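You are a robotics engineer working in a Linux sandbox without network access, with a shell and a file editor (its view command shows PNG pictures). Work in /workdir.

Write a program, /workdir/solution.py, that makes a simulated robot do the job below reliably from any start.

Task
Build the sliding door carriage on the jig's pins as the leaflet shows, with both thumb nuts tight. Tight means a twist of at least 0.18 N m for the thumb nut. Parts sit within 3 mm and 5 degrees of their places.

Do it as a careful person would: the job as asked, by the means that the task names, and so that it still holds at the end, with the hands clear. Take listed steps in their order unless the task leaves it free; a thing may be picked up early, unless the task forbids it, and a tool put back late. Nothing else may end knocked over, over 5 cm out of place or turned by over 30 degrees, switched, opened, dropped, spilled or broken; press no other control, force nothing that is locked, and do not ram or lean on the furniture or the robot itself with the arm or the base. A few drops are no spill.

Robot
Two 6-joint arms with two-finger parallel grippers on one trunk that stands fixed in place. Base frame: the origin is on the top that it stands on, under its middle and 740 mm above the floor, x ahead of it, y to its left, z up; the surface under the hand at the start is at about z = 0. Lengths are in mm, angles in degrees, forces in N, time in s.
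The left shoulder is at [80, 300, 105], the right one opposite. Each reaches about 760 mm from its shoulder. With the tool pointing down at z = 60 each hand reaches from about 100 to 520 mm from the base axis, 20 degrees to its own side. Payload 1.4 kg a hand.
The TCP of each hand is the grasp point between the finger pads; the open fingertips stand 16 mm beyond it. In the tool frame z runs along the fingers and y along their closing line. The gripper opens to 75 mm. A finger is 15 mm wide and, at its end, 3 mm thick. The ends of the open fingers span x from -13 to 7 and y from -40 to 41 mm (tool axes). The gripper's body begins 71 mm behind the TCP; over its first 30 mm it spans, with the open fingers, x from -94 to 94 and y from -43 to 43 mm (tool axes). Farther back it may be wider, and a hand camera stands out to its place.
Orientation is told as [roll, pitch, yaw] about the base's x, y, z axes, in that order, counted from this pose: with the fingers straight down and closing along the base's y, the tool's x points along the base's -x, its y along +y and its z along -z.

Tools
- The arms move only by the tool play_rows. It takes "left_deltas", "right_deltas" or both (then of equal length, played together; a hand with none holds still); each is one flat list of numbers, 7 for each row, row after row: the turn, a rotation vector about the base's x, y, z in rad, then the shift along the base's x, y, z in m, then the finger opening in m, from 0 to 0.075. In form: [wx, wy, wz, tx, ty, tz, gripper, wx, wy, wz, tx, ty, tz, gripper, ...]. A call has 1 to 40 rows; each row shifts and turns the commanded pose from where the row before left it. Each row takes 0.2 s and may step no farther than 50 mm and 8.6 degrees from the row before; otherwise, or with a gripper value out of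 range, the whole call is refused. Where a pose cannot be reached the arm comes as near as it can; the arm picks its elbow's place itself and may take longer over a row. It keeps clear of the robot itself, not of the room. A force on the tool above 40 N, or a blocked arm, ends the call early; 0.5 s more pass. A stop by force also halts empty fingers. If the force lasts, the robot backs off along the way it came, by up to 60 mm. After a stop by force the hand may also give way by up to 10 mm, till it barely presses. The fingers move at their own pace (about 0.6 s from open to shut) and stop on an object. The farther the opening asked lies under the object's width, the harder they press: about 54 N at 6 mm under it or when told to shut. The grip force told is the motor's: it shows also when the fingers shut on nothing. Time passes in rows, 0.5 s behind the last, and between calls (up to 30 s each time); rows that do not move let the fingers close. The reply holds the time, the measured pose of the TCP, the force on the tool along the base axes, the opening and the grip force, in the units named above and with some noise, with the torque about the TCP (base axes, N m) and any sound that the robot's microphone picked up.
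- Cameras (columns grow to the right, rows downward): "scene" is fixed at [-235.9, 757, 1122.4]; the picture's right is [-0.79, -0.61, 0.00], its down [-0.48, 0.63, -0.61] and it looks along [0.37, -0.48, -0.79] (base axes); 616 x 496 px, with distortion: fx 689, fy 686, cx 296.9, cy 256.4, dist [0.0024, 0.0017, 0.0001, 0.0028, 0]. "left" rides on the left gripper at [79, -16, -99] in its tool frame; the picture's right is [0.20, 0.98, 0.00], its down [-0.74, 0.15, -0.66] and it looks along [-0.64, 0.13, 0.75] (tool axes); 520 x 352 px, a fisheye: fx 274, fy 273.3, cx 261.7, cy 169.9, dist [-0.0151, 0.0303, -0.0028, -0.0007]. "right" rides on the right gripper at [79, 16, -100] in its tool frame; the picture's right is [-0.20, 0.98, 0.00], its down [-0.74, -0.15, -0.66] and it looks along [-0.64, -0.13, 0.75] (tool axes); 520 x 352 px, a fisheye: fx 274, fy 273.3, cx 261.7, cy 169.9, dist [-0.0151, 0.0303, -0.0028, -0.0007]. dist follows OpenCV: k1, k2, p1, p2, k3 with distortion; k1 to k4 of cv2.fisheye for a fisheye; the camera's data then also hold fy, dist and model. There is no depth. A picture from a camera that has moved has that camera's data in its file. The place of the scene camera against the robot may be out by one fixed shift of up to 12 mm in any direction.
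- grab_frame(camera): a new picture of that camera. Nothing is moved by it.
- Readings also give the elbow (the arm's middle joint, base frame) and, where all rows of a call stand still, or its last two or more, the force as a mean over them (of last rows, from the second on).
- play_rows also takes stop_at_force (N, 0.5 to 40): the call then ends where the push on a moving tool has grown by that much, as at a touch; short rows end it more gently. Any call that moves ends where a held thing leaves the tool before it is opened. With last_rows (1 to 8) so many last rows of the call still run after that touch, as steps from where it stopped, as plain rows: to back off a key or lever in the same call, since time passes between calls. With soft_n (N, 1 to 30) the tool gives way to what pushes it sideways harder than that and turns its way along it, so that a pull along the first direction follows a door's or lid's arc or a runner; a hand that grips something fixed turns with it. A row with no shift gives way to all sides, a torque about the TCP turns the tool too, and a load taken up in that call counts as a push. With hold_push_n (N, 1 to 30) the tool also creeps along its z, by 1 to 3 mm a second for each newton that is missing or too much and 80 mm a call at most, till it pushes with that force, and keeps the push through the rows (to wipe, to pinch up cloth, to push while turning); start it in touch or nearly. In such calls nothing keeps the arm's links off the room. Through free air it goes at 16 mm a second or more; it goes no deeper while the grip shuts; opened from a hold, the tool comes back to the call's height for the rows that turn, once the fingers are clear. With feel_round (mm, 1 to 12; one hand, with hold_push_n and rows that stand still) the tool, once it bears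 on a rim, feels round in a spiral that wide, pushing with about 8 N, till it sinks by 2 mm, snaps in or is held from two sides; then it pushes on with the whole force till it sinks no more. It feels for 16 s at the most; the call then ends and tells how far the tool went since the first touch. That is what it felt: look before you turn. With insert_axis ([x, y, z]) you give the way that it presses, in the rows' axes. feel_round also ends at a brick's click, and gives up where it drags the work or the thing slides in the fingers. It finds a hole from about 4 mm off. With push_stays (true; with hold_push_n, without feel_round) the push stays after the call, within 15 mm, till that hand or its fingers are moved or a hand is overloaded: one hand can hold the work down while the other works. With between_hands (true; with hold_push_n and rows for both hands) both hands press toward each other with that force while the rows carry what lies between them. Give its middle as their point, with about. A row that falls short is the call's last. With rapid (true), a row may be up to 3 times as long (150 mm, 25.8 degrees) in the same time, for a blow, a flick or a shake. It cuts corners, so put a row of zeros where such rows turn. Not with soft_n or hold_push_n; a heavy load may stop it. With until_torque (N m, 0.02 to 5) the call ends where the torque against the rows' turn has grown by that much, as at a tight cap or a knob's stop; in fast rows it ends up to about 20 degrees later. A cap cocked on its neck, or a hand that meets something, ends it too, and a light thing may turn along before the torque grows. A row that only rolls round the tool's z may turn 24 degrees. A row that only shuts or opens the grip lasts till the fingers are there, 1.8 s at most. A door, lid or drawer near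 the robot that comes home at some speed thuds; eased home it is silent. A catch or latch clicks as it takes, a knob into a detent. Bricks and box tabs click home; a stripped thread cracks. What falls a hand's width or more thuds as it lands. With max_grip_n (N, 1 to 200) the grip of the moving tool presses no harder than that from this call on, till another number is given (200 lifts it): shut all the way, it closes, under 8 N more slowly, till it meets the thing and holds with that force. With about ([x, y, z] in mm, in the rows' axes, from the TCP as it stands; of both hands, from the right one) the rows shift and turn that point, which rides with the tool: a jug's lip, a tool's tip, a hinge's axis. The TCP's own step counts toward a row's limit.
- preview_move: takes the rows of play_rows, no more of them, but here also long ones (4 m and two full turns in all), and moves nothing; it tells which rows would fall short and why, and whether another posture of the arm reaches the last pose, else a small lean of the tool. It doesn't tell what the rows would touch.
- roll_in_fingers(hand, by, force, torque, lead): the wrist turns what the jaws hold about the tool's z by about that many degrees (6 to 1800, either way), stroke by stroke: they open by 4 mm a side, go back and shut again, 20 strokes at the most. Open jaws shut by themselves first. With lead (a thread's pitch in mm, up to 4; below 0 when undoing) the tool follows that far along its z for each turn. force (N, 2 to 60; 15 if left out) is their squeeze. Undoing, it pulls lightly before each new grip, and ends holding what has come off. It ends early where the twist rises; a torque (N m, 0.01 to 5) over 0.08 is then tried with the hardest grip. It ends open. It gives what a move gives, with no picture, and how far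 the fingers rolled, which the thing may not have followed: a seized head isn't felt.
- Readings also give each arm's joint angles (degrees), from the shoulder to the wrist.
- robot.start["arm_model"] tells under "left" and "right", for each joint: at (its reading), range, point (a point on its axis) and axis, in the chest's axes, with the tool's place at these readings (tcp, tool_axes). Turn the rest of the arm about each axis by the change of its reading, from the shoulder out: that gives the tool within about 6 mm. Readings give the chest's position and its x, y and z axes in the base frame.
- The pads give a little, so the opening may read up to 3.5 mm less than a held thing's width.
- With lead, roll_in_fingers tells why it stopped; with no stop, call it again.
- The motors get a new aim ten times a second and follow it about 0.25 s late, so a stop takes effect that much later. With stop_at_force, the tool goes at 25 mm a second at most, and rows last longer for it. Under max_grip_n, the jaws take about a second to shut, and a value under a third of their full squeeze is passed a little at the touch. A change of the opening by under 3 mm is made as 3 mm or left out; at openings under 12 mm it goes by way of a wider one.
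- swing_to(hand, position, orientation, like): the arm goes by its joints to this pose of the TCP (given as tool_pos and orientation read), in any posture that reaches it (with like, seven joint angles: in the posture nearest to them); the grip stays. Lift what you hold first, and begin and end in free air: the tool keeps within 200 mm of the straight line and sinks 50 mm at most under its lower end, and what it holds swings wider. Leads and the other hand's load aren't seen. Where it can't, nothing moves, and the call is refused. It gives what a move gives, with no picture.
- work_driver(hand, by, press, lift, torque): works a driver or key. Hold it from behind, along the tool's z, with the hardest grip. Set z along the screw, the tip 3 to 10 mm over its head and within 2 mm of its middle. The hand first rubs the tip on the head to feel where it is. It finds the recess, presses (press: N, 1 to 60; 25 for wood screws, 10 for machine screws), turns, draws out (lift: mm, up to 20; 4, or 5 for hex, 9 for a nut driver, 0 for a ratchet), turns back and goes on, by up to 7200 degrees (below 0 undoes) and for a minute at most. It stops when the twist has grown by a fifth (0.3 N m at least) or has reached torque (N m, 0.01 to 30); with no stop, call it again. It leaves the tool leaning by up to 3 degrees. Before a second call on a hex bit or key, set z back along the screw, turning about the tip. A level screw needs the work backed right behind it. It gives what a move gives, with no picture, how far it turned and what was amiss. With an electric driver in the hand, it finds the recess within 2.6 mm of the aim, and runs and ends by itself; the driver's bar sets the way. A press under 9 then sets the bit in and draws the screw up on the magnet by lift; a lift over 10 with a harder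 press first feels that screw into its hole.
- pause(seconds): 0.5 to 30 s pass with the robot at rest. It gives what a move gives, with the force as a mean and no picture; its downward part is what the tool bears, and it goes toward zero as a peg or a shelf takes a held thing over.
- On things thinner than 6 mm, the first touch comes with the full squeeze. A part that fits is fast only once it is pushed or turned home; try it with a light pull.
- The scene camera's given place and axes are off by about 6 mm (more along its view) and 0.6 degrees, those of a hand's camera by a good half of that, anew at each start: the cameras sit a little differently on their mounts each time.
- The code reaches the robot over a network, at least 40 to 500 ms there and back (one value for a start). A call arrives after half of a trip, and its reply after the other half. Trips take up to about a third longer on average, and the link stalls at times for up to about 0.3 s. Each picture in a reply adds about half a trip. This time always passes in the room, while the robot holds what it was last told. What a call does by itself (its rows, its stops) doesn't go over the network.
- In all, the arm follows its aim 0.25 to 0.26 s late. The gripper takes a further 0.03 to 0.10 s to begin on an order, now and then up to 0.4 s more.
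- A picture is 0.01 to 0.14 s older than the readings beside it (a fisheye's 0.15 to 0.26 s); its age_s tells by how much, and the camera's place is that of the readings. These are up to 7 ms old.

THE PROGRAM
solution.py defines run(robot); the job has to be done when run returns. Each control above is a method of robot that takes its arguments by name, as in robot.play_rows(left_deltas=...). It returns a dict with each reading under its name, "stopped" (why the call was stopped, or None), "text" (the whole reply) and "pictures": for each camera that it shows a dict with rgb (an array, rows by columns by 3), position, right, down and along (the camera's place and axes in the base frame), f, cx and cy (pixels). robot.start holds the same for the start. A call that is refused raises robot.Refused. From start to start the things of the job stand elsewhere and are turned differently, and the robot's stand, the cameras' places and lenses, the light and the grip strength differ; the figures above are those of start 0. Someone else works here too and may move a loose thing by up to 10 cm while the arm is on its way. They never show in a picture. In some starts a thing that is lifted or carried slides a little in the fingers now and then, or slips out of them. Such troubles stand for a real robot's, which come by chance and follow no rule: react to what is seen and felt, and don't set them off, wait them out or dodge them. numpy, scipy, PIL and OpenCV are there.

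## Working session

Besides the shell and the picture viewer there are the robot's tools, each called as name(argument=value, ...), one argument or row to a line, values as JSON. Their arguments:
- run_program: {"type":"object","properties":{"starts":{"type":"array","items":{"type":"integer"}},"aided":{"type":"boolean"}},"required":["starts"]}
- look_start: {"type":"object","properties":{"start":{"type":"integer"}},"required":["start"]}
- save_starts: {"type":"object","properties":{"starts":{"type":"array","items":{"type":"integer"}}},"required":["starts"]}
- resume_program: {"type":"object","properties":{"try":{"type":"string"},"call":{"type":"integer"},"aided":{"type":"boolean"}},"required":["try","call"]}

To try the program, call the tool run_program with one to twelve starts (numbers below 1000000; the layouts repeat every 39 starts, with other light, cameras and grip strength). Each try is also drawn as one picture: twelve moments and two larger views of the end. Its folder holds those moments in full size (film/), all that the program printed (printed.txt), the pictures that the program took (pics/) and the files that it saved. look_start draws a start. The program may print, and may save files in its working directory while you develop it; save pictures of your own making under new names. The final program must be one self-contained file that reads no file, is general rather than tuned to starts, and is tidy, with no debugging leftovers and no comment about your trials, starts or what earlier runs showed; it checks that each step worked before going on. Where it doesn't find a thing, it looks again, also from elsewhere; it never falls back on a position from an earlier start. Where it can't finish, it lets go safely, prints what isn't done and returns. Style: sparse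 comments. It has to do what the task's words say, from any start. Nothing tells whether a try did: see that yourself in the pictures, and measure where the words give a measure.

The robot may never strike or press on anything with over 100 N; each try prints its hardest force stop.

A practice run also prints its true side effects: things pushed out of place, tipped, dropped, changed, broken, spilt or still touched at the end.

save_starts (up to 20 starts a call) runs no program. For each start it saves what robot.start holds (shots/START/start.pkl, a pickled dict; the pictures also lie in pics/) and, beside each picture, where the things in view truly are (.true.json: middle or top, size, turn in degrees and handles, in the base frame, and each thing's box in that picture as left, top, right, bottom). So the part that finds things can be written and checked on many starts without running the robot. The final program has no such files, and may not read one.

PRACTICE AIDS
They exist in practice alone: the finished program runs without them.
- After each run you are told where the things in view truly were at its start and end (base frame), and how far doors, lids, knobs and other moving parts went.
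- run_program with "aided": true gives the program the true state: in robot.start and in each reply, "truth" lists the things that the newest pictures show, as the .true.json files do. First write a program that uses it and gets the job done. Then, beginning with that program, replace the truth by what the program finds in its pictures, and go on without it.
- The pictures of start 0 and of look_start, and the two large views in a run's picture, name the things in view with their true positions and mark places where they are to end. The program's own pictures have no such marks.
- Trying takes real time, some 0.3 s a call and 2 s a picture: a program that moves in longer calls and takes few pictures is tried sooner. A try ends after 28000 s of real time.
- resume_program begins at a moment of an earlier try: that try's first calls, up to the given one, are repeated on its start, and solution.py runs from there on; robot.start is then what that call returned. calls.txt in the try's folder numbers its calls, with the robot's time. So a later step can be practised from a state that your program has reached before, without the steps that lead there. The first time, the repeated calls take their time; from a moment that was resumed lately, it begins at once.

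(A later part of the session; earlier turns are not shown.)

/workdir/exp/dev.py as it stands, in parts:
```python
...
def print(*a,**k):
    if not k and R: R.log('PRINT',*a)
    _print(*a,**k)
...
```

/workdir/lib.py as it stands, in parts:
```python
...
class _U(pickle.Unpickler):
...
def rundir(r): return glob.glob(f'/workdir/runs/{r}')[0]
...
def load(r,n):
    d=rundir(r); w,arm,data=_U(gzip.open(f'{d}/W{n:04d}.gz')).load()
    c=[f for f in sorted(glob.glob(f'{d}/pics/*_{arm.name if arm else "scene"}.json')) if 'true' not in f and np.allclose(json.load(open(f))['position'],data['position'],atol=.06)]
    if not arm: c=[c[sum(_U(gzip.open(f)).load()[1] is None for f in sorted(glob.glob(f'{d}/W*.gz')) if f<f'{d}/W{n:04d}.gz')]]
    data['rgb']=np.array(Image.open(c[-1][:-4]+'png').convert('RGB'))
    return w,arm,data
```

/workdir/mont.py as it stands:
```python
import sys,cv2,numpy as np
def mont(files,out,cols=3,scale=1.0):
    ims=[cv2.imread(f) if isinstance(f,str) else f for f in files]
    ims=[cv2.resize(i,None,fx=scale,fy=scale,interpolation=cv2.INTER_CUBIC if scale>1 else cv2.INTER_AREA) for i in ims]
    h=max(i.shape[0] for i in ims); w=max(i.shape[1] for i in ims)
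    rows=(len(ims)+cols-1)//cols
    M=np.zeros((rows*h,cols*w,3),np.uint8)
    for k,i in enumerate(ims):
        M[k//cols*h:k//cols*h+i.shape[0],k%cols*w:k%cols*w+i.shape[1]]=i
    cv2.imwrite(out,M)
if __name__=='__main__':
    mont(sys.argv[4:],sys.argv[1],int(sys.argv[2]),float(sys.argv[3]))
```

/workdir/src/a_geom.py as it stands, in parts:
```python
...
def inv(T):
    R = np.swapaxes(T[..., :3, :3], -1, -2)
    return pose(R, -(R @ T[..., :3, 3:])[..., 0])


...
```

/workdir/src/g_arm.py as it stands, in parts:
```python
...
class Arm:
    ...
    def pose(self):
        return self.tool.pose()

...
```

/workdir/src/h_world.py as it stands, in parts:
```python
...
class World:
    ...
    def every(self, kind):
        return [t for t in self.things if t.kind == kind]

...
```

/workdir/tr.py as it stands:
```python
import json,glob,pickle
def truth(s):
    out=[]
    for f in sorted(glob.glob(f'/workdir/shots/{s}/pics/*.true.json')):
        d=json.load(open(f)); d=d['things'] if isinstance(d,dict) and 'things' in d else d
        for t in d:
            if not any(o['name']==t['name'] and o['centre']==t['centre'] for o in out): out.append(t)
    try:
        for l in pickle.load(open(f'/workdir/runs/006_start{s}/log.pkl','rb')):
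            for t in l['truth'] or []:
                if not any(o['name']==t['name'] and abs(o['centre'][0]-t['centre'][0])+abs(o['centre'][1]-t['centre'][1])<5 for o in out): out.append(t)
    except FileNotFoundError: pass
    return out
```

```bash
cd /workdir; cat src/i_motion.py src/j_plan.py
```

```text
# ---------------------------------------------------------------- getting about

CRUISE = 80.0
TUCKED = [(200, 145, 0, 0), (170, 145, 0, 90), (170, 145, 0, -90), (280, 260, 45, 0)]
VANTAGES = [(170, 145, 0, 0), (340, 160, 15, 0), (450, 150, 30, 0), (430, 100, 8, 0), (560, 105, 35, 0)] + [
    (out, up, tilt, side * yaw) for side in BOTH
    for out, up, tilt, yaw in ((190, 145, 0, 70), (330, 125, 0, 95), (420, 100, 3, 95), (500, 110, 22, 80))]


def apart(A, B):
    """For each set of balls in A, the least gap to the balls B."""
    gaps = cdist(A[..., :3].reshape(-1, 3), B[:, :3]) - B[:, 3]
    return (gaps.min(1).reshape(A.shape[:-1]) - A[..., 3]).min(-1)


class Motion(World):
    def __init__(self, robot):
        super().__init__(robot)
        self.parked = set()

    def other(self, arm):
        return self.arms[arm is self.arms[0]]

    def gap(self, B, skip=None):
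        """For each set of balls, the least gap to the things, up to 30 mm."""
        gaps = np.full(B.shape[:-1], 30.0)
        for thing in self.things:
            if thing is not skip:
                P, skin = apply(inv(thing.pose()), B[..., :3]), thing.shape.skin
                out = np.maximum(skin.min(0) - P, P - skin.max(0))
                near = np.maximum(np.maximum(out[..., 0], out[..., 1]), out[..., 2]) < B[..., 3] + 30
                gaps[near] = np.minimum(gaps[near], thing.shape.distance(P[near]) - B[..., 3][near])
        return gaps.min(-1)

    def self_gap(self, arm, q, other=True):
        """The least gap to the pole, the arm's own root and, if asked, the other arm."""
        spheres, hand = arm.spheres(q), arm.hand(q)
        moving = np.concatenate([spheres[:, 3:-len(HAND)], hand], 1)
        own = [apart(h, s[:10]) for h, s in zip(hand, spheres)]
        gaps = np.minimum(own, apart(moving, POLE) - 10)
        if other:
            o = self.other(arm)
            gaps = np.minimum(gaps, apart(moving, np.vstack([o.spheres(o.joints.read), o.hand(o.joints.read)])) - 25)
        return gaps

    def ladder(self, arm, T, top=CRUISE):
        """Postures from T straight up to a height, leaning outward where the reach needs it."""
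        axis = unit(np.cross(T[:3, 3] - arm.chain.base, EZ))
        rungs, tilts = [arm.solve(T)], rad(span(0, 45, 3))
        while (missing := top - lowest(arm.hand(rungs[-1]))) > 0.5 and len(rungs) < 12:
            T = shift(z=min(missing, 15)) @ T
            q = arm.solve(pose(rot(np.outer(tilts, axis)) @ T[:3, :3], T[:3, 3]))
            first = (arm.room(q) > 1.5).argmax()
            rungs.append(q[first])
            tilts = tilts[first:]
        return np.array(rungs)

    def is_clear(self, arm, postures):
        """Whether the way through these postures is no tighter than is safe, or than its ends."""
        path = densify(postures, 0.04)
        hand = arm.hand(path)
        own = self.self_gap(arm, path)
        things = self.gap(np.concatenate([arm.spheres(path)[:, 3:], hand], 1), arm.held)
        for gaps, safe in ((things, 18), (own, 12), (lowest(hand), CRUISE - 12), (arm.room(path), 1)):
            ends = np.minimum(gaps[0] + np.arange(len(path)) / 2, gaps[-1] + np.arange(len(path))[::-1] / 2)
            if (gaps < np.minimum(safe, ends - 3)).any():
                return False
        return things[-1] > 3 and own[-1] > 0 and (own.min() > 55 or arm.allows(path))

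    def route(self, arm, down):
        """A clear way from where the arm is to the top of a ladder and down it, or None."""
        near = norm(difference(arm.pose(), arm.place(down[-1]))[3:5]) < 40
        if near and self.is_clear(arm, np.array([arm.joints.read, down[-1]])):
            return down[-1:]
        up = self.ladder(arm, arm.pose())
        swings = [arm.bearing(arm.place(q)[:3, 3])[0] for q in (up[-1], down[0])]
        detours = [[]]
        for tuck in TUCKED:
            a, b = (arm.posture(swing, *tuck) for swing in swings)
            detours += [[a], [b], [a, b]]
        for via in detours:
            if self.is_clear(arm, np.array([up[-1], *via, down[0]])):
                return np.vstack([up[1:], *via, down])

    def travel(self, arm, T, opening=None):
        """Takes the tool to T by way of the cruising height."""
        self.park(self.other(arm))
        self.parked.discard(arm)
        way = self.route(arm, self.ladder(arm, T)[::-1])
        if way is None:
            raise Trouble(f"no clear way for the {arm.name} arm")
        if opening is not None:
            arm.opening = opening
        arm.glide(way, 0.7 if arm.held else 1.0)

    def rise(self, arm, top=CRUISE):
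        rungs = self.ladder(arm, arm.pose(), top)[1:]
        if len(rungs):
            arm.glide(rungs, 0.4)

    def park(self, arm):
        """Draws an arm in and swings it out of the other's way."""
        if arm not in self.parked:
            ways = (self.route(arm, arm.posture(arm.side * rad(swing), *tuck)[None])
                    for swing in (70, 40, 10, -20) for tuck in TUCKED[:2])
            way = next((w for w in ways if w is not None), None)
            if way is not None:
                arm.glide(way)
            self.parked.add(arm)

    def survey(self):
        """Finds the leaflet and the jig, learns the arms' errors from the jig and looks for the parts."""
        self.look(data=self.robot.start["pictures"]["scene"])
        for arm in self.arms:
            arm.opening = 0.0
            arm.glide([arm.posture(arm.bearing(arm.pose()[:3, 3])[0], *TUCKED[0])])
        for arm in [None, *self.arms]:
            if not self.every("leaflet"):
                self.look(arm)
        for arm in self.arms:
            self.park(arm)
        self.look()
        if not self.search(["jig"], 20):
            raise Trouble("the jig is not to be seen")
        for arm in sorted(self.arms, key=lambda a: a in self.parked):
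            self.calibrate(arm)
        self.search(PARTS, 14)

    def calibrate(self, arm):
        for back, up, tilt, yaw in ((70, 140, 12, 0), (20, 115, 15, 50), (20, 115, 15, -50)):
            swing, out = arm.bearing(self.every("jig")[0].pose()[:3, 3])
            q = arm.posture(swing, min(out, 500) - back, up, tilt + 10 * ramp(out, 420, 480), yaw)
            with suppress(Trouble):
                self.travel(arm, arm.place(q))
                self.look(arm)

    def search(self, kinds, most):
        """Looks where the table has been seen least, until all of these kinds are found."""
        if not any(map(self.missing, kinds)):
            return True
        views = [(arm, arm.posture(swing, *vantage)) for arm in self.arms
                 for swing in rad(span(-140, 140, 20)) for vantage in VANTAGES]
        views = [(arm, q) for arm, q in views if arm.room(q) > 2]
        sharp = np.array([self.coverage(arm.lens, arm.place(q) @ arm.camera.T) for arm, q in views])
        while most and any(map(self.missing, kinds)):
            effort = [1 + np.abs(q - arm.joints.read).max() / 4 + 0.5 * (arm in self.parked) for arm, q in views]
            gain = sharp @ self.unseen / effort
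            if gain.max() == 0:
                break
            arm, q = views[best := gain.argmax()]
            with suppress(Trouble):
                if self.gap(arm.spheres(q)) > 25 and self.self_gap(arm, q[None], False) > 10:
                    self.travel(arm, arm.place(q), 0.0)
                    self.look(arm)
                    self.unseen *= 1 - 0.3 * sharp[best]
                    most -= 1
                    if most % 5 == 0:
                        self.look()
            sharp[best] = 0
        return not any(map(self.missing, kinds))


# ---------------------------------------------------------------- choosing grasps

# Closing direction (0 is along y), middle, width, fingertip height and dislike, in the part's frame.
GRIPS = {
    "frame": [(0, 0, 0, 52, 2, 0)],
    "bush": [(0, 0, 0, 14, 5, 0)],
    "wheel": [(0, 0, 0, 44, 2, 0)],
    "block": [(90, 0, 0, 26, 7, 0), (0, 0, -9, 54, 3, 0.3)],
    "wiper": [(0, 0.5, 0, 34, 7, 0), (0, 4, 0, 34, 8, 0.2), (90, -6.5, 0, 31, 6, 0.5)],
    "buffer": [(0, 1.5, 0, 34, 6, 0), (90, 8.5, 0, 35, 4, 0.5)],
    "bar": [(0, 0, 0, 7.6, 7, 0), (90, 0, 0, 36, 7, 0.5)],
    "nut": [(0, 0, 0, 28, 3, 0)],
}
TILTS = rad([-24, -12, 0, 8, 16, 23, 29, 35, 40, 45])
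FINGER_GAPS = np.array([[8.0], [5], [3], [2]])
# How high above its seat a part first meets its peg, and where it is free of all around it.
HEIGHTS = {"frame": (14, 24), "bush": (36, 43), "wheel": (16, 40), "block": (12, 25), "wiper": (12, 25),
           "buffer": (12, 25), "bar": (17, 25), "nut": (6, 14)}

THREAD_START, THREAD_END = 38.0, 32.0


def symmetries(kind):
    return turn(EZ, span(0, 2 * np.pi, 0.27 if kind in ROUND else np.pi if kind == "bar" else 7)[1:])


def grasps(kind):
    """Tool poses in the part's frame, with their widths and costs."""
    flips = [0] if kind in ROUND + ("bar",) else [0, 180]
    rows = [(flat(x, y, rad(angle + flip), tip + 6 * abs(np.sin(tilt))) @ turn(EY, -tilt) @ DOWN @ shift(1, 0, -16),
             width, dislike + (tilt / 0.5) ** 2 * (8 if kind == "nut" else 1 + (tilt < 0)))
            for angle, x, y, width, tip, dislike in GRIPS[kind] for flip in flips for tilt in TILTS]
    return [np.array(column) for column in zip(*rows)]


Choice = namedtuple("Choice", "cost arm thing grasp width opening seat")
Seat = namedtuple("Seat", "parent T")


def where(seat):
    return seat.parent.pose() @ seat.T if seat.parent else seat.T


class Planner(Motion):
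    def rate(self, arm, T, widths, rise, skip=None):
        """The cost of having the tool at each pose around a part, and the best opening there."""
        cost, opening = arm.strain(T, rise), np.zeros(T.shape[:-2])
        ok = np.isfinite(cost)
        if ok.any():
            T, q = T[ok], arm.solve(T[ok])
            trials = np.minimum(np.broadcast_to(widths, ok.shape)[ok] + 2 * FINGER_GAPS, 75)
            gaps = np.minimum([self.gap(finger_balls(shift(z=3) @ T, o), skip) for o in trials], FINGER_GAPS)
            opening[ok] = trials[gaps.argmax(0), np.arange(len(T))]
            spheres = arm.spheres(q)[:, 3:]
            bulk = np.min([self.gap(spheres, skip), lowest(spheres), self.self_gap(arm, q, False)], 0)
            free = (self.gap(finger_balls(T, opening[ok]), skip) > 0.7) & (gaps.max(0) > 1) & (bulk > 3)
            cost[ok] += np.where(free, 2 * ramp(gaps.max(0), 5, 1) ** 2 + 1.5 * ramp(bulk, 20, 3) ** 2, np.inf)
        return cost, opening

    def screened(self, arm, T, thing):
        """From which tool poses the jig hides a thing from the hand's camera."""
        jig = self.every("jig")[0]
        eyes = (inv(jig.pose()) @ T @ arm.camera.T)[..., :3, 3]
        P = np.broadcast_to(apply(inv(jig.pose()) @ thing.pose(), thing.shape.centre), eyes.shape)
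        return jig.shape.hides(P.reshape(-1, 3), eyes.reshape(-1, 3)).reshape(T.shape[:-2])

    def choices(self, kind, seats):
        """Ways to take a loose part to one of the seats, or to a better place on the table; best first."""
        (G, widths, costs), turns = grasps(kind), symmetries(kind)
        turned, picks, choices = turns[:, None] @ G, [], []
        for arm in self.arms:
            for thing in self.loose(kind):
                cost, opening = self.rate(arm, thing.pose() @ turned, widths, 12)
                cost += 0.15 * norm(arm.solve(thing.pose() @ turned) - arm.joints.read, axis=-1) ** 0.5
                cost += 0.6 * self.screened(arm, thing.pose() @ turned, thing)
                for failed in [grasp for a, grasp in thing.failures if a is arm]:
                    cost += 1.5 * ramp(norm(twist(inv(failed) @ turned) * [30, 30, 30, 1, 1, 1], axis=-1), 30, 0)
                picks.append((arm, thing, cost + costs, opening))
        placing = {arm: np.array([self.rate(arm, where(seat) @ turned, widths, HEIGHTS[kind][1])[0].min(0)
                                  for seat in seats]) for arm in self.arms}

        def offer(targets, costs_there):
            for arm, thing, cost, opening in picks:
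                there = costs_there[arm]
                for g in np.flatnonzero(np.isfinite(cost.min(0) + there.min(0))):
                    s, k = cost[:, g].argmin(), there[:, g].argmin()
                    choices.append(Choice(cost[s, g] + there[k, g], arm, thing, turned[s, g],
                                          widths[g], opening[s, g], targets[k]))

        offer(seats, placing)
        if min([c.cost for c in choices], default=np.inf) > 2 and len(spots := self.spots(kind)):
            reach = {arm: arm.strain(spots[:, None, None] @ turned, 30).min(1) for arm in self.arms}
            onward = np.min([(reach[arm] + costs + placing[arm].min(0)).min(1) for arm in self.arms], 0)
            offer([Seat(None, T) for T in spots], {arm: reach[arm] + onward[:, None] + 1 for arm in self.arms})
        return sorted(choices, key=lambda c: c.cost)

    def strokes(self, nut):
        """The arm and the tool poses, clockwise in the nut's frame, of the longest stroke that turns it."""
        G, widths, costs = grasps("nut")
        T = turn(EZ, -span(0, 4 * np.pi, 0.12))[:, None] @ shift(z=5) @ G
        options = []
        for arm in self.arms:
            free = np.all([np.isfinite(self.rate(arm, shift(z=z) @ nut.pose() @ T, widths, 15, nut)[0])
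                           for z in (0, THREAD_END - nut.T[2, 3])], 0)
            for g, column in enumerate(free.T):
                ends = np.flatnonzero(np.diff(np.r_[False, column, False])).reshape(-1, 2)
                options += [((b - a) / (1 + 0.3 * costs[g]) * (1.2 - 0.2 * (arm in self.parked)), arm, T[a + 1:b - 1, g])
                            for a, b in ends if b - a > 6]
        if not options:
            raise Trouble("no arm can turn it")
        return max(options, key=lambda o: o[0])[1:]

    def spots(self, kind):
        """Free places on the table where a part can be set down to be gripped anew."""
        yaws = [0.0] if kind in ROUND else span(0, np.pi * (1 if kind == "bar" else 2), 0.53)[1:]
        T = flat(*grid(span(150, 430, 28), span(-420, 420, 28), yaws).T)
        out = np.min([arm.bearing(T[:, :3, 3])[1] for arm in self.arms], 0)
        T = T[(out > 230) & (out < 450)]
        B = balls(apply(T, thin(SHAPES[kind].skin, 40)), 8)
        gaps = np.minimum(self.gap(B), apart(B, POLE) - 60)
        T = T[gaps >= min(30, max(gaps.max() - 8, 8))]
        return T[np.argsort(np.abs(T[:, 1, 3]) * rng.random(len(T)))[:60 if kind in ROUND else 240]]
```

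```bash
cd /workdir; cat src/k_job.py exp/dev.py lg.sh lib.py
```

```text
# ---------------------------------------------------------------- the job

# The leaflet's steps: the frame's place on the jig, then the other parts' places on the frame.
STEPS = {
    "frame": [(0, -11.2, 18)],
    "bush": [(s * STUD, 0, 8) for s in BOTH],
    "wheel": [(s * STUD, 0, 10.5) for s in BOTH],
    "block": [(0, 0, 8)],
    "wiper": [(-TAB, 0, 8)],
    "buffer": [(TAB, 0, 8)],
    "bar": [(0, 0, 27)],
    "nut": [(s * STUD, 0, THREAD_START) for s in BOTH],
}
TIGHT = 0.3


def in_grip(T, pivot, skew, slide, aside):
    """Covariance of a part at T in the tool: it is held square to the pads but may move along them."""
    closing = np.outer(T[1, :3], T[1, :3])
    along = np.eye(3) - closing
    return np.block([[rad(pivot) ** 2 * closing + rad(skew) ** 2 * along, np.zeros((3, 3))],
                     [np.zeros((3, 3)), aside ** 2 * closing + slide ** 2 * along]])


class Job(Planner):
    def __init__(self, robot):
        super().__init__(robot)
        self.undone = [f"fitting the {kind}" for kind in STEPS] + ["tightening the nuts"]

    def build(self):
        self.persist(self.survey)
        for kind in STEPS:
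            self.step(kind)
            self.undone.pop(0)
        first, second = self.every("nut")
        for nut in (second, first, second):
            self.persist(self.tighten, nut)
        self.undone.pop(0)

    def withdraw(self):
        for arm in self.arms:
            with suppress(Trouble, self.robot.Refused):
                self.park(arm)

    def persist(self, action, *arguments):
        """Tries an action until it goes through, with the hands freed after each mishap."""
        for _ in range(8):
            try:
                return action(*arguments)
            except (Trouble, self.robot.Refused) as trouble:
                print(f"Mishap while {self.undone[0]}: {trouble}")
            for arm in self.arms:
                with suppress(Trouble, self.robot.Refused):
                    self.free(arm)
        raise Trouble("too many mishaps")

    def open_seats(self, kind):
        parent = self.every("jig" if kind == "frame" else "frame")[0]
        return [Seat(parent, shift(*p)) for p in STEPS[kind]
                if not any(t.parent is parent and norm(t.T[:3, 3] - p) < 20 for t in self.every(kind))]

    def step(self, kind):
        for _ in range(8):
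            if not self.open_seats(kind):
                return
            self.persist(self.fit, kind)
        raise Trouble(f"the {kind} does not get to its place")

    def fit(self, kind):
        if seats := self.open_seats(kind):
            choice = self.take(kind, seats)
            self.put(choice.arm, choice.seat)

    # ------------------------------------------------------------ picking up

    def take(self, kind, seats):
        """Picks up a part for one of the seats, after two looks at it from close by."""
        last = None
        for _ in range(8):
            if not self.loose(kind):
                self.search([kind], 20)
            choice = next(iter(self.choices(kind, seats)), None)
            if not choice:
                for thing in self.loose(kind):
                    self.forget(thing)
                raise Trouble("it is not found within reach")
            arm, thing = choice.arm, choice.thing
            before = thing.pose()
            T = before @ choice.grasp
            close = last == (arm, thing) and norm(difference(arm.pose(), T)[3:5]) < 25
            top = apply(before, thing.shape.skin)[:, 2].max()
            try:
                self.travel(arm, arm.place(self.ladder(arm, T, top + 8 if close else max(top + 20, 55))[-1]),
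                            choice.opening)
                picture = self.look(arm)
                if thing in self.things and self.seen[thing] is None and not close:
                    thing.failures.append((arm, choice.grasp))
                    continue
                last = (arm, thing) if self.confirm(picture, thing) else None
                if last and close and norm(twist(inv(before) @ thing.pose()) * [0, 0, 30, 1, 1, 1]) < 4:
                    self.seize(choice)
                    return choice
            except Trouble:
                thing.failures.append((arm, choice.grasp))
                raise
        self.forget(thing)
        raise Trouble("it does not come into plain view")

    def confirm(self, picture, thing):
        """Whether the picture agrees that the part lies where and as it is thought to."""
        if thing not in self.things:
            return False
        T = inv(picture.camera.pose()) @ thing.pose()
        if self.seen[thing] is None or self.seen[thing] and (
                thing.kind in ROUND or (inv(T) @ self.either_way(picture, thing.kind, T, thing)[1])[0, 0] > 0):
            return True
        self.forget(thing)
        self.discover(picture)
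        return False

    def seize(self, choice):
        arm, thing = choice.arm, choice.thing
        T = thing.pose() @ choice.grasp
        arm.descend(T, 0.8)
        arm.grip(max(choice.width - 8, 0))
        if not -4 < arm.width - choice.width < 2:
            thing.loosen(lying(thing.kind, 4))
            raise Trouble("the grip missed")
        held = nudge(twist(inv(arm.pose()) @ T) * [0, 1, 0, 1, 0, 1]) @ inv(choice.grasp)
        thing.reset(arm.tool, held, in_grip(held, 1.5, 0.7, 0.6, 0.3))
        arm.held, arm.held_width = thing, arm.width
        self.rise(arm)
        self.check_load(arm)

    def check_load(self, arm):
        """Looks at the held part and at what lies around it."""
        thing = arm.held
        if not arm.holds():
            raise Trouble("it has slipped out")
        thing.loosen(in_grip(thing.T, 0.4, 0.1, 0.1, 0.02))
        picture = self.look(arm)
        if not self.seen[thing]:
            thing.loosen(in_grip(thing.T, 10, 2, 4, 0.5))
            if not self.observe(picture, thing):
                raise Trouble("it is not in the hand as it should be")

    # ------------------------------------------------------------ setting down

    def put(self, arm, seat):
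        thing = arm.held
        meet, free = HEIGHTS[thing.kind] if seat.parent else (0, 15)
        turns = symmetries(thing.kind)
        cost, opening = self.rate(arm, where(seat) @ turns @ inv(thing.T), arm.width + 1, free, thing)
        best = cost.argmin()
        if np.isinf(cost[best]):
            raise Trouble("it cannot be set down as it is held")
        seat = Seat(seat.parent, seat.T @ turns[best])

        def target(height):
            return shift(z=height) @ where(seat) @ inv(thing.T)

        self.travel(arm, arm.place(self.ladder(arm, target(free), lowest(arm.hand(arm.solve(target(free)))) + 10)[-1]))
        self.check_load(arm)
        if seat.parent:
            arm.descend(target(meet + 6), 1.0)
            self.check_load(arm)
            self.insert(arm, target, meet)
        height = self.press_home(arm, target)
        arm.grip(opening[best])
        arm.held, thing.failures = None, []
        high = max(height - 2.5, 0)
        thing.reset(seat.parent, seat.T, spread(1 + high, 0 if thing.kind in ROUND else 2.5, 1.0, 0.7 + high)
                    if seat.parent else lying(thing.kind, 2))
        self.rise(arm, 70)
        if seat.parent:
            self.check_seat(arm, thing, seat, not high)

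    def insert(self, arm, target, meet):
        """Gets the held part started on its peg."""
        def started():
            return difference(target(0), arm.pose())[5] < meet - 2.5

        for _ in range(4):
            arm.descend(target(meet + 2), 0.35)
            arm.move(arm.toward(target(meet - 5), 3))
            for radius in (1.5, 2.5, 3.5):
                if not started():
                    arm.wiggle(radius)
            if started():
                return
            self.check_load(arm)
            arm.move(shift(z=[4, 8, 12]) @ arm.aim)
            self.check_load(arm)
        raise Trouble("it does not go onto its peg")

    def press_home(self, arm, target):
        """Lowers the held part until it bears on its seat; gives how high it seems to stand there."""
        def height():
            return difference(target(0), arm.pose())[5]

        for _ in range(15):
            before = height()
            step = np.clip(0.7 * before, 3, 12)
            arm.move(arm.toward(shift(z=-step) @ arm.pose(), 5))
            if before - height() < 0.25 * step and height() > 2:
                arm.wiggle(1.5)
            if before - height() < 0.25 * step or height() < -4:
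                break
        reached = height()
        arm.move([shift(z=3) @ arm.aim])
        return reached

    def check_seat(self, arm, thing, seat, felt):
        """Looks whether a part sits as it should; if not, it counts as loose again."""
        self.look(arm)
        for yaw in (0.7, -1.4):
            T = shift(*arm.pose()[:3, 3]) @ turn(EZ, yaw) @ pose(arm.pose()[:3, :3])
            if not self.seen[thing] and np.isfinite(arm.strain(T, 0)):
                self.travel(arm, T)
                self.look(arm)
        if self.seen[thing] or felt:
            if abs(thing.T[2, 3] - seat.T[2, 3]) < 2.5 and lean(thing.T) < rad(4):
                return
        thing.reset(None, thing.pose(), spread(4, 4, 3, 3))
        raise Trouble("it does not sit in its place")

    def free(self, arm):
        """Empties the hand, setting down what it holds, and lifts it clear."""
        if arm.holds():
            with suppress(Trouble, self.robot.Refused):
                self.rise(arm)
                spots = self.spots(arm.held.kind)
                T = spots[:, None] @ symmetries(arm.held.kind) @ inv(arm.held.T)
                cost = arm.strain(T, 30).min(1) + norm(spots[:, :2, 3] - arm.pose()[:2, 3], axis=1) / 300
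                self.put(arm, Seat(None, spots[cost.argmin()]))
        if arm.holds():
            with suppress(Trouble):
                self.press_home(arm, lambda _: shift(z=-lowest(arm.hand(arm.joints.read))) @ arm.pose())
        if arm.width - arm.opening > 2:
            arm.grip(min(arm.width + 10, 75))
        if arm.held:
            arm.held.reset(None, arm.held.pose(), np.zeros(6))
            self.forget(arm.held)
            arm.held = None
        self.rise(arm)

    # ------------------------------------------------------------ tightening

    def tighten(self, nut):
        """Screws a nut down stroke by stroke, until it stands on the bar and resists the twist."""
        arm, stroke = self.strokes(nut)

        def tool(T, lift):
            return shift(*nut.pose()[:3, 3] + lift * EZ) @ pose(nut.parent.pose()[:3, :3] @ turned) @ T

        def follow(poses, **options):
            aims = arm.chain.tool(arm.solve(poses))
            aims[:, :3, 3] += (arm.aim - arm.reading)[:3, 3] / 2
            return arm.play(np.concatenate([aims, aims[-1:]]), **options)

        turned = turn(EZ, heading(nut.T))[:3, :3]
        self.travel(arm, tool(stroke[0], 22), 37.0)
        self.look(arm)
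        for _ in range(2500 // int(7 * len(stroke)) + 4):
            arm.descend(tool(stroke[0], 0), 0.8)
            arm.grip(20.0)
            if not -4 < arm.width - 28 < 2:
                raise Trouble("the grip missed the nut")
            stopped = follow(tool(stroke, -3), until_torque=0.8 * TIGHT)
            firm = stopped and self.wring(arm)
            done = np.abs(wrap(heading(tool(stroke, 0)) - heading(arm.pose()))).argmin()
            arm.grip(37.0)
            nut.loosen(spread(0.1, 0, 0.1, 1))
            if firm:
                self.rise(arm, 75)
                self.look(arm)
                if nut.T[2, 3] > THREAD_END + 2.5:
                    raise Trouble("the nut is fast before it is down")
                return
            self.look(arm)
            if follow(tool(stroke[done::-1], 4)):
                raise Trouble("the hand is hindered beside the nut")
        raise Trouble("the nut does not get tight")

    @staticmethod
    def wring(arm):
        """Turns on in small steps while the joints allow it; gives whether the twist got tight."""
        for _ in range(10):
            aim = shift(*arm.aim[:3, 3]) @ turn(EZ, -rad(3.5)) @ pose(arm.aim[:3, :3])
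            if arm.chain.room(arm.chain.solve(aim)) < 0.5:
                break
            arm.move([aim] * 3)
            if arm.torque[2] > TIGHT:
                return True
        return False


def run(robot):
    job = Job(robot)
    try:
        job.build()
    except Trouble as trouble:
        print(f"Stopped ({trouble}). Not done: {', '.join(job.undone)}.")
    job.withdraw()




# ======== development wrapper
import pickle,sys,types,time,os,traceback,io
np.set_printoptions(linewidth=200,suppress=True,precision=2)
_m=types.ModuleType('sol'); sys.modules['sol']=_m
for _k,_v in list(globals().items()):
    if isinstance(_v,type) and _v.__module__==Trouble.__dict__.get('_om',Belief.__dict__.get('_om',__name__)) or _k in('Seat','Choice'): setattr(_m,_k,_v)
for _k,_v in vars(_m).items():
    if isinstance(_v,type): _v.__module__='sol'
KIND={'carriage frame':'frame','axle bush':'bush','grooved door wheel':'wheel','anti-jump block':'block','end buffer':'buffer','track wiper':'wiper','cover bar':'bar','thumb nut':'nut','leaflet':'leaflet'}
class Proxy:
    def __init__(s,r): s.r=r; s.start=r.start; s.Refused=r.Refused; s.n=0; s.t=r.start['time']; s.f=open('log.txt','w'); s.npic=0; s.truth=r.start.get('truth'); s.last=r.start
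    def log(s,*a): print('%4d %5.0f %4.0f'%(s.n,s.t,time.process_time()),*a,file=s.f,flush=True)
    def __getattr__(s,k):
        f=getattr(s.r,k)
        def g(**kw):
            r=f(**kw); s.n+=1; s.t=r.get('time',s.t); s.truth=r.get('truth',s.truth); s.npic+=k=='grab_frame'
            if 'time' in r: s.last=r
            if r['stopped'] or 'short' in r['text'] or 'out of reach' in r['text']: s.log('   STOP',k,r['stopped'],[l[:200] for l in r['text'].split('\n') if 'reach' in l or 'short' in l])
            snd=[l for l in r['text'].split('\n') if 'sound' in l or 'heard' in l]
            if snd: s.log('   SOUND',snd)
            return r
        return g
R=None
def _draw(w,p,s=1.5):
    a=p.rgb[...,::-1].copy(); a[p.hidden>0]=a[p.hidden>0]*.8+[40,0,30]
    a=cv2.resize(a.clip(0,255).astype(np.uint8),None,fx=s,fy=s,interpolation=cv2.INTER_CUBIC)
    for t in w.things:
        T=inv(p.camera.pose())@t.pose(); E=w.sight(p,t.shape,T,t).edges(T)
        for u,v in p.project(apply(T,E[:,0])): cv2.circle(a,(int(((u+.5)*s-.5)*8),int(((v+.5)*s-.5)*8)),5,(0,255,0) if w.seen.get(t) else (0,0,255),-1,cv2.LINE_AA,3)
    return cv2.rotate(a,cv2.ROTATE_180) if p.fisheye else a
def _wrap(C,name,after=None,before=None):
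    f=getattr(C,name)
    def g(s,*a,**k):
        if before: before(s,*a,**k)
        r=f(s,*a,**k)
        if after: after(s,r,*a,**k)
        return r
    setattr(C,name,g)
def _look(w,p,arm=None,data=None):
    R.log('look',arm.name[0] if arm else 's',' '.join('%s:%.2f'%(t.kind[:3],v) for t,v in w.seen.items() if v is not None),'held %s'%(np.r_[deg(difference(arm.held.T0,arm.held.T)[:3]),difference(arm.held.T0,arm.held.T)[3:]]) if arm and arm.held and hasattr(arm.held,'T0') else '')
    cv2.imwrite('L%04d.jpg'%R.n,_draw(w,p))
_wrap(World,'look',_look)
import gzip
class _P(pickle.Pickler):
    def persistent_id(s,o):
        if isinstance(o,Shape): return [k for k,v in SHAPES.items() if v is o][0]
        if isinstance(o,Proxy): return 'R'
class _U(pickle.Unpickler):
    def persistent_load(s,k): return R if k=='R' else SHAPES[k]
def dump(o,f):
    with gzip.open(f,'wb',1) as g: _P(g).dump(o)
def _prep(w,data,arm=None):
    for a in w.arms: a.lens._ridges={}; a.lens.rgb=a.lens.light=None
    dump((w,arm,{k:v for k,v in data.items() if k!='rgb'}),'W%04d.gz'%R.n)
_wrap(World,'prepare',before=_prep)
_wrap(World,'plant',lambda w,r,k,p,T:R.log('  plant',k,[t.pose()[:3,3].round() for t in w.every(k)][-1],'%.0f'%deg(heading(w.every(k)[-1].pose()))))
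_wrap(World,'forget',before=lambda w,t:R.log('  forget',t.kind,t.pose()[:3,3].round(),t.doubts))
_wrap(Planner,'choices',lambda w,r,k,seats:R.log('plan',k,*(['%.2f'%r[0].cost,r[0].arm.name,r[0].thing.pose()[:3,3].round(1),'tilt %.0f w%.0f/%.0f'%(deg(lean(r[0].grasp)),r[0].width,r[0].opening),'seat' if r[0].seat.parent else 'RELAY',r[0].seat.T[:3,3].round()] if r else ['none'])))
def _t0(w,arm):
    if not hasattr(arm.held,'T0') or arm.held.T0_for is not arm.held.parent: arm.held.T0=arm.held.T.copy(); arm.held.T0_for=arm.held.parent
_wrap(Job,'check_load',before=_t0)
def _grip(a,r,o):
    R.log('  grip %.1f -> %.1f'%(o,a.width),a.force,R.last[a.name+'_grasp_force'])
    if a.held: a.held.T0_for=None
_wrap(Arm,'grip',_grip)
TARGET=[None]; LAST=[None]
def _play(a,r,poses,**k):
    if TARGET[0] and a.held: R.log('    at',difference(TARGET[0](0),a.pose())[3:],'lag',difference(a.aim,a.reading)[3:],'F',a.force,'w',a.width,len(poses))
_wrap(Arm,'play',_play)
_wrap(Job,'insert',before=lambda w,arm,t,m:(R.log('insert',arm.held.kind,m),TARGET.__setitem__(0,t)))
_wrap(Job,'free',before=lambda w,a:TARGET.__setitem__(0,None))
_wrap(Job,'press_home',lambda w,r,*a:(TARGET.__setitem__(0,None),R.log('homed %.1f'%r)),lambda w,arm,t:(R.log('home'),TARGET.__setitem__(0,t)))
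_wrap(Arm,'descend',lambda a,r,T,tol:R.log('  descended',deg(difference(T,a.pose())[:3]),difference(T,a.pose())[3:]))
_wrap(Job,'put',lambda w,r,a,s:R.log('PUT',LAST[0].kind,LAST[0].T[:3,3],'tilt %.1f yaw %.1f'%(deg(lean(LAST[0].T)),deg(heading(LAST[0].T)))),lambda w,a,s:LAST.__setitem__(0,a.held))
def checkpoint(w,tag):
    dump(w,'cp_%d.gz'%R.n); R.log('CHECKPOINT',tag)
_wrap(Job,'tighten',lambda w,r,n:R.log('TIGHT',n.T[:3,3]),lambda w,k:checkpoint(w,'tighten'))
_wrap(Planner,'strokes',lambda w,r,n:R.log('strokes',r[0].name,len(r[1])*7,'tilt %.0f'%deg(lean(r[1][0]))))
_wring=Job.wring
def _w(arm):
    r=_wring(arm); R.log('  wring',r,arm.torque,arm.force); return r
Job.wring=staticmethod(_w)
_print=print
def print(*a,**k):
    if not k and R: R.log('PRINT',*a)
    _print(*a,**k)
_wrap(Job,'step',before=lambda w,k:checkpoint(w,k))
RESUME=None
_run=run
def run(robot):
    global R
    R=Proxy(robot)
    try:
        if RESUME:
            w=_U(gzip.open(RESUME[0])).load(); R.n=int(RESUME[0].split('_')[-1][:-3]); RESUME[1](w)
        else: _run(R)
    except Exception:
        R.log(traceback.format_exc()); print(traceback.format_exc()[-600:])
    R.log('END pics',R.npic)
#!/bin/bash
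# lg.sh run from to [pattern to drop]
awk -v a=$2 -v b=$3 '$1+0>=a && $1+0<=b' runs/$1/log.txt | grep -v -E "${4:-^$}" | sed -E 's/ +/ /g; s/^ ?([0-9]+) [0-9]+ [0-9]+/\1/; s/ (res|lea):[0-9.]+//g' | cut -c1-${5:-170}
import glob,pickle,sys,time
exec(''.join(open(f).read() for f in sorted(glob.glob('/workdir/src/[a-y]_*.py'))))
from mont import mont
from tr import truth
np.set_printoptions(linewidth=200,suppress=True,precision=2)
def start(s): return pickle.load(open(f'/workdir/shots/{s}/start.pkl','rb'))
class Fake:
    def __init__(s,k): s.start=start(k)
KIND={'carriage frame':'frame','axle bush':'bush','grooved door wheel':'wheel','anti-jump block':'block','end buffer':'buffer','track wiper':'wiper','cover bar':'bar','thumb nut':'nut','leaflet':'leaflet'}
OFF=dict(frame=(0,12),block=(0,-9),buffer=(8.5,0),wiper=(-6.5,0),leaflet=(0,96))
def tpose(t):
    o=OFF.get(KIND[t['name']],(0,0)); return flat(t['centre'][0],t['centre'][1],rad(t['yaw']))@shift(-o[0],-o[1])
def draw(w,p,s=1.5,things=None):
    a=p.rgb[...,::-1].copy(); a[p.hidden>0]=a[p.hidden>0]*.7+[60,0,40]
    a=cv2.resize(a.clip(0,255).astype(np.uint8),None,fx=s,fy=s,interpolation=cv2.INTER_CUBIC)
    for t in things or w.things:
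        T=inv(p.camera.pose())@t.pose(); E=w.sight(p,t.shape,T,t).edges(T)
        for u,v in p.project(apply(T,E[:,0])): cv2.circle(a,(int(((u+.5)*s-.5)*8),int(((v+.5)*s-.5)*8)),5,(0,255,0),-1,cv2.LINE_AA,3)
    return cv2.rotate(a,cv2.ROTATE_180) if p.fisheye else a
def label(a,t): cv2.putText(a,str(t),(5,25),0,.8,(0,0,255),2); return a
import gzip,json,os
from PIL import Image
class _U(pickle.Unpickler):
    def persistent_load(s,k): return None if k=='R' else SHAPES[k]
    def find_class(s,m,n): return globals()[n] if m=='sol' else super().find_class(m,n)
def rundir(r): return glob.glob(f'/workdir/runs/{r}')[0]
def cp(r,n): return _U(gzip.open(f'{rundir(r)}/cp_{n}.gz')).load()
def load(r,n):
    d=rundir(r); w,arm,data=_U(gzip.open(f'{d}/W{n:04d}.gz')).load()
    c=[f for f in sorted(glob.glob(f'{d}/pics/*_{arm.name if arm else "scene"}.json')) if 'true' not in f and np.allclose(json.load(open(f))['position'],data['position'],atol=.06)]
    if not arm: c=[c[sum(_U(gzip.open(f)).load()[1] is None for f in sorted(glob.glob(f'{d}/W*.gz')) if f<f'{d}/W{n:04d}.gz')]]
    data['rgb']=np.array(Image.open(c[-1][:-4]+'png').convert('RGB'))
    return w,arm,data
```

```bash
cd /workdir; ls runs | tail -12; grep -n -E "CHECKPOINT tighten|TIGHT|wring|PRINT|strokes|STOP" runs/014_start2/log.txt | sed -E 's/ +/ /g' | cut -c1-150 | head -60
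```

```text
010_start2
011_start2
012_start2
013_start2
014_start0
014_start1
014_start2
014_start3
014_start4
014_start5
014_start6
014_start7
149: 175 236 19 PRINT Mishap while fitting the wheel: it is not in the hand as it should be
150: 177 242 19 STOP play_rows stopped in row 28 (left hand): the held thing left the tool; the commanded pose is now the measured one []
371: 418 519 36 CHECKPOINT tighten
372: 418 519 37 strokes left 238 tilt 0
380: 433 561 38 STOP play_rows stopped in row 21 (left hand): the torque grew by the amount asked; the commanded pose is now the measured one []
381: 443 573 38 wring False [ 0.16 -0.21 -0.01] [-0.1 0. 0.8]
398: 477 654 39 STOP play_rows stopped in row 7 (left hand): the torque grew by the amount asked; the commanded pose is now the measured one []
399: 487 666 39 wring False [-0.07 -0.12 0.06] [-1.1 0.2 0.4]
412: 508 719 40 STOP play_rows stopped in row 15 (left hand): the torque grew by the amount asked; the commanded pose is now the measured one []
413: 518 731 40 wring False [ 0.22 -0.05 0.07] [-1.5 -0.4 -0.6]
422: 535 769 40 STOP play_rows stopped in row 19 (left hand): the torque grew by the amount asked; the commanded pose is now the measured one []
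423: 545 780 40 wring False [ 0.05 -0.14 0.05] [-0.6 0.6 0.8]
438: 570 845 42 PRINT Mishap while tightening the nuts: the nut does not get tight
439: 571 847 42 CHECKPOINT tighten
440: 571 847 43 strokes left 224 tilt 8
502: 705 1151 48 PRINT Mishap while tightening the nuts: the nut does not get tight
503: 706 1152 48 CHECKPOINT tighten
504: 706 1152 50 strokes left 224 tilt 8
536: 768 1294 52 STOP play_rows stopped in row 3 (left hand): the torque grew by the amount asked; the commanded pose is now the measured one []
537: 770 1297 52 wring True [ 0.12 -0.08 0.56] [-0.6 -1.6 0.1]
540: 773 1299 53 TIGHT [-43.24 0.1 30.77]
541: 773 1299 53 CHECKPOINT tighten
542: 773 1299 54 strokes left 238 tilt 0
582: 847 1491 56 STOP play_rows stopped in row 27 (left hand): the torque grew by the amount asked; the commanded pose is now the measured one []
583: 849 1493 56 wring True [ 0.08 -0.24 0.34] [-2. -1.2 1.9]
586: 852 1496 57 TIGHT [43.13 0.43 30.48]
587: 852 1496 57 CHECKPOINT tighten
588: 852 1496 58 strokes left 224 tilt 8
592: 861 1512 59 STOP play_rows stopped in row 3 (left hand): the torque grew by the amount asked; the commanded pose is now the measured one []
593: 863 1515 59 wring True [ 0.14 -0.13 0.58] [-0.2 -0.8 0.2]
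596: 866 1518 59 TIGHT [-43.43 0.02 30.52]
```

View /workdir/start0/pics/000_scene.png

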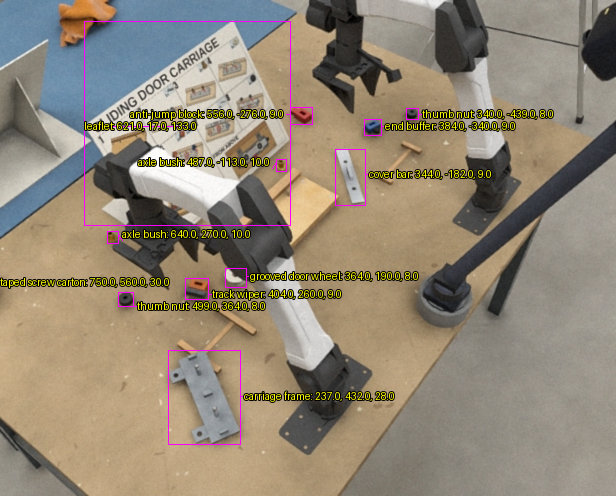

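```bash
cd /workdir; ./lg.sh 014_start2 418 560 'descended' 130 | head -70; sed -n 1,5p runs/014_start2/calls.txt | cut -c1-200
```

```text
418 look l jig:0.88 bar:0.84 blo:0.59 nut:0.69 nut:0.65 
418 PUT nut [-43.47 0.03 38.15] tilt 0.2 yaw 120.0
418 CHECKPOINT tighten
418 strokes left 238 tilt 0
421 look l jig:0.85 bar:0.76 blo:0.69 wip:0.75 nut:0.64 nut:0.57 
425 grip 20.0 -> 26.7 [-0.2 -0.6 2.4] 51.9
427 grip 37.0 -> 36.6 [ 0.3 -0.1 0.4] 0.0
428 look l jig:0.88 bar:0.88 blo:0.74 wip:0.90 whe:0.81 nut:0.45 nut:0.58 
432 grip 20.0 -> 26.4 [-0.3 -0.1 0.3] 46.8
433 STOP play_rows stopped in row 21 (left hand): the torque grew by the amount asked; the commanded pose is now the measured one 
443 wring False [ 0.16 -0.21 -0.01] [-0.1 0. 0.8]
444 grip 37.0 -> 37.3 [ 0.4 -0.2 0. ] 0.0
445 look l jig:0.80 bar:0.79 blo:0.76 wip:0.86 buf:0.73 nut:0.44 nut:0.66 
450 grip 20.0 -> 26.6 [-0.6 1.1 0.2] 51.9
452 grip 37.0 -> 36.6 [-0.1 0. -0.4] 0.1
453 look l jig:0.86 bar:0.68 blo:0.83 wip:0.90 whe:0.48 nut:0.51 nut:0.58 
459 grip 20.0 -> 26.6 [-0.4 -0.5 0. ] 46.7
461 grip 37.0 -> 37.4 [-0.1 0.5 0.2] 0.0
462 look l jig:0.87 bar:0.86 blo:0.75 wip:0.91 whe:0.58 nut:0.47 nut:0.56 
469 grip 20.0 -> 26.7 [ 0.1 -1.2 0.5] 51.3
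471 grip 37.0 -> 36.6 [0.5 0.6 0. ] 0.0
472 look l jig:0.91 bar:0.84 blo:0.75 wip:0.91 whe:0.55 nut:0.60 nut:0.67 
476 grip 20.0 -> 26.4 [ 0.8 -0.1 0.7] 46.1
477 STOP play_rows stopped in row 7 (left hand): the torque grew by the amount asked; the commanded pose is now the measured one [
487 wring False [-0.07 -0.12 0.06] [-1.1 0.2 0.4]
488 grip 37.0 -> 37.4 [-1. 0.2 0.1] 0.1
489 look l jig:0.87 bar:0.80 blo:0.65 nut:0.67 nut:0.63 
493 grip 20.0 -> 26.4 [0. 1. 0.8] 46.4
495 grip 37.0 -> 37.3 [1.4 1.1 0.7] 0.0
496 look l jig:0.90 bar:0.80 blo:0.77 wip:0.90 whe:0.60 nut:0.56 nut:0.61 
501 grip 20.0 -> 26.6 [-0.5 0.6 0.6] 51.8
503 grip 37.0 -> 36.6 [-0.3 -0.6 0.5] 0.1
504 look l jig:0.90 bar:0.90 blo:0.77 wip:0.86 whe:0.63 nut:0.53 nut:0.58 
507 grip 20.0 -> 26.6 [ 0.6 -0.4 0.5] 46.5
508 STOP play_rows stopped in row 15 (left hand): the torque grew by the amount asked; the commanded pose is now the measured one 
518 wring False [ 0.22 -0.05 0.07] [-1.5 -0.4 -0.6]
519 grip 37.0 -> 37.4 [-0.6 0.7 -0.4] 0.0
520 look l jig:0.94 bar:0.83 blo:0.75 wip:0.68 buf:0.81 nut:0.62 nut:0.62 
528 grip 20.0 -> 26.6 [-0.9 0.2 -0.1] 45.8
530 grip 37.0 -> 36.5 [ 0. -0.2 0.1] 0.0
531 look l jig:0.88 bar:0.89 blo:0.88 wip:0.84 nut:0.58 nut:0.73 
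534 grip 20.0 -> 26.6 [ 0.1 -1. 0.2] 46.2
535 STOP play_rows stopped in row 19 (left hand): the torque grew by the amount asked; the commanded pose is now the measured one 
545 wring False [ 0.05 -0.14 0.05] [-0.6 0.6 0.8]
546 grip 37.0 -> 36.5 [0.6 1.1 0.3] 0.1
547 look l jig:0.86 bar:0.68 blo:0.81 wip:0.86 buf:0.67 nut:0.49 nut:0.64 
552 grip 20.0 -> 26.2 [ 0.6 0. -0.5] 45.7
554 grip 37.0 -> 36.6 [ 1.1 0.5 -0.2] 0.0
555 look l jig:0.88 bar:0.93 blo:0.72 wip:0.89 nut:0.59 nut:0.68 
560 grip 20.0 -> 26.2 [-2.1 -1.4 0.2] 45.8
1 5.5 s play_rows
2 7.6 s play_rows
3 7.7 s preview_move
4 11.7 s play_rows
5 11.8 s preview_move
```

```bash
cd /workdir; grep -n -E "CHECKPOINT tighten|TIGHT|wring|PRINT|strokes" runs/014_start6/log.txt | sed -E 's/ +/ /g' | cut -c1-120 | head -40; cat > t22.py <<'E'
from lib import *
run=sys.argv[1]; a,b=int(sys.argv[2]),int(sys.argv[3])
for f in sorted(glob.glob(rundir(run)+'/W*.gz')):
    n=int(f[-7:-3])
    if a<=n<=b:
        w,arm,d=_U(gzip.open(f)).load()
        print(n,[ '%.1f'%t.T[2,3] for t in w.every('nut')],'tool z %.1f'%(inv(w.every('frame')[0].pose())@arm.pose())[2,3],end=' | ')
E
export OMP_NUM_THREADS=1 OPENBLAS_NUM_THREADS=1; python3 t22.py 014_start2 418 866
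```

```text
380: 438 567 34 CHECKPOINT tighten
381: 438 567 36 strokes left 224 tilt 0
394: 470 638 37 wring False [-0.19 0.14 0.02] [ 0.5 1. -0.1]
408: 503 702 38 wring False [-0.16 -0.02 0.06] [-0.6 0.4 0.7]
447: 576 884 40 PRINT Mishap while tightening the nuts: the nut does not get tight
448: 577 886 40 CHECKPOINT tighten
449: 577 886 43 strokes left 224 tilt 8
454: 586 897 43 wring True [0.05 0.09 0.51] [ 0.1 -0.2 -0.7]
457: 589 900 43 TIGHT [-43.18 0.32 30.93]
458: 589 900 43 CHECKPOINT tighten
459: 589 900 46 strokes right 231 tilt 8
517: 694 1190 50 PRINT Mishap while tightening the nuts: the nut does not get tight
518: 695 1192 50 CHECKPOINT tighten
519: 695 1192 52 strokes right 231 tilt 8
577: 800 1470 57 PRINT Mishap while tightening the nuts: the nut does not get tight
578: 801 1471 57 CHECKPOINT tighten
579: 801 1471 59 strokes right 231 tilt 8
637: 923 1763 64 PRINT Mishap while tightening the nuts: the nut does not get tight
638: 924 1765 64 CHECKPOINT tighten
639: 924 1765 67 strokes right 231 tilt 8
668: 985 1900 69 wring True [ 0.15 -0.11 0.55] [-0.8 -2.5 0.2]
671: 988 1903 69 TIGHT [42.84 -0.34 30.95]
672: 988 1903 69 CHECKPOINT tighten
673: 988 1903 71 strokes left 238 tilt 0
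678:1002 1930 72 wring True [ 0.05 -0.16 0.47] [-2.2 -0.6 -1.2]
681:1005 1932 72 TIGHT [-43.51 0.21 30.67]Traceback (most recent call last):
  File "/workdir/t22.py", line 6, in <module>
    w,arm,d=_U(gzip.open(f)).load()
            ^^
NameError: name '_U' is not defined
```

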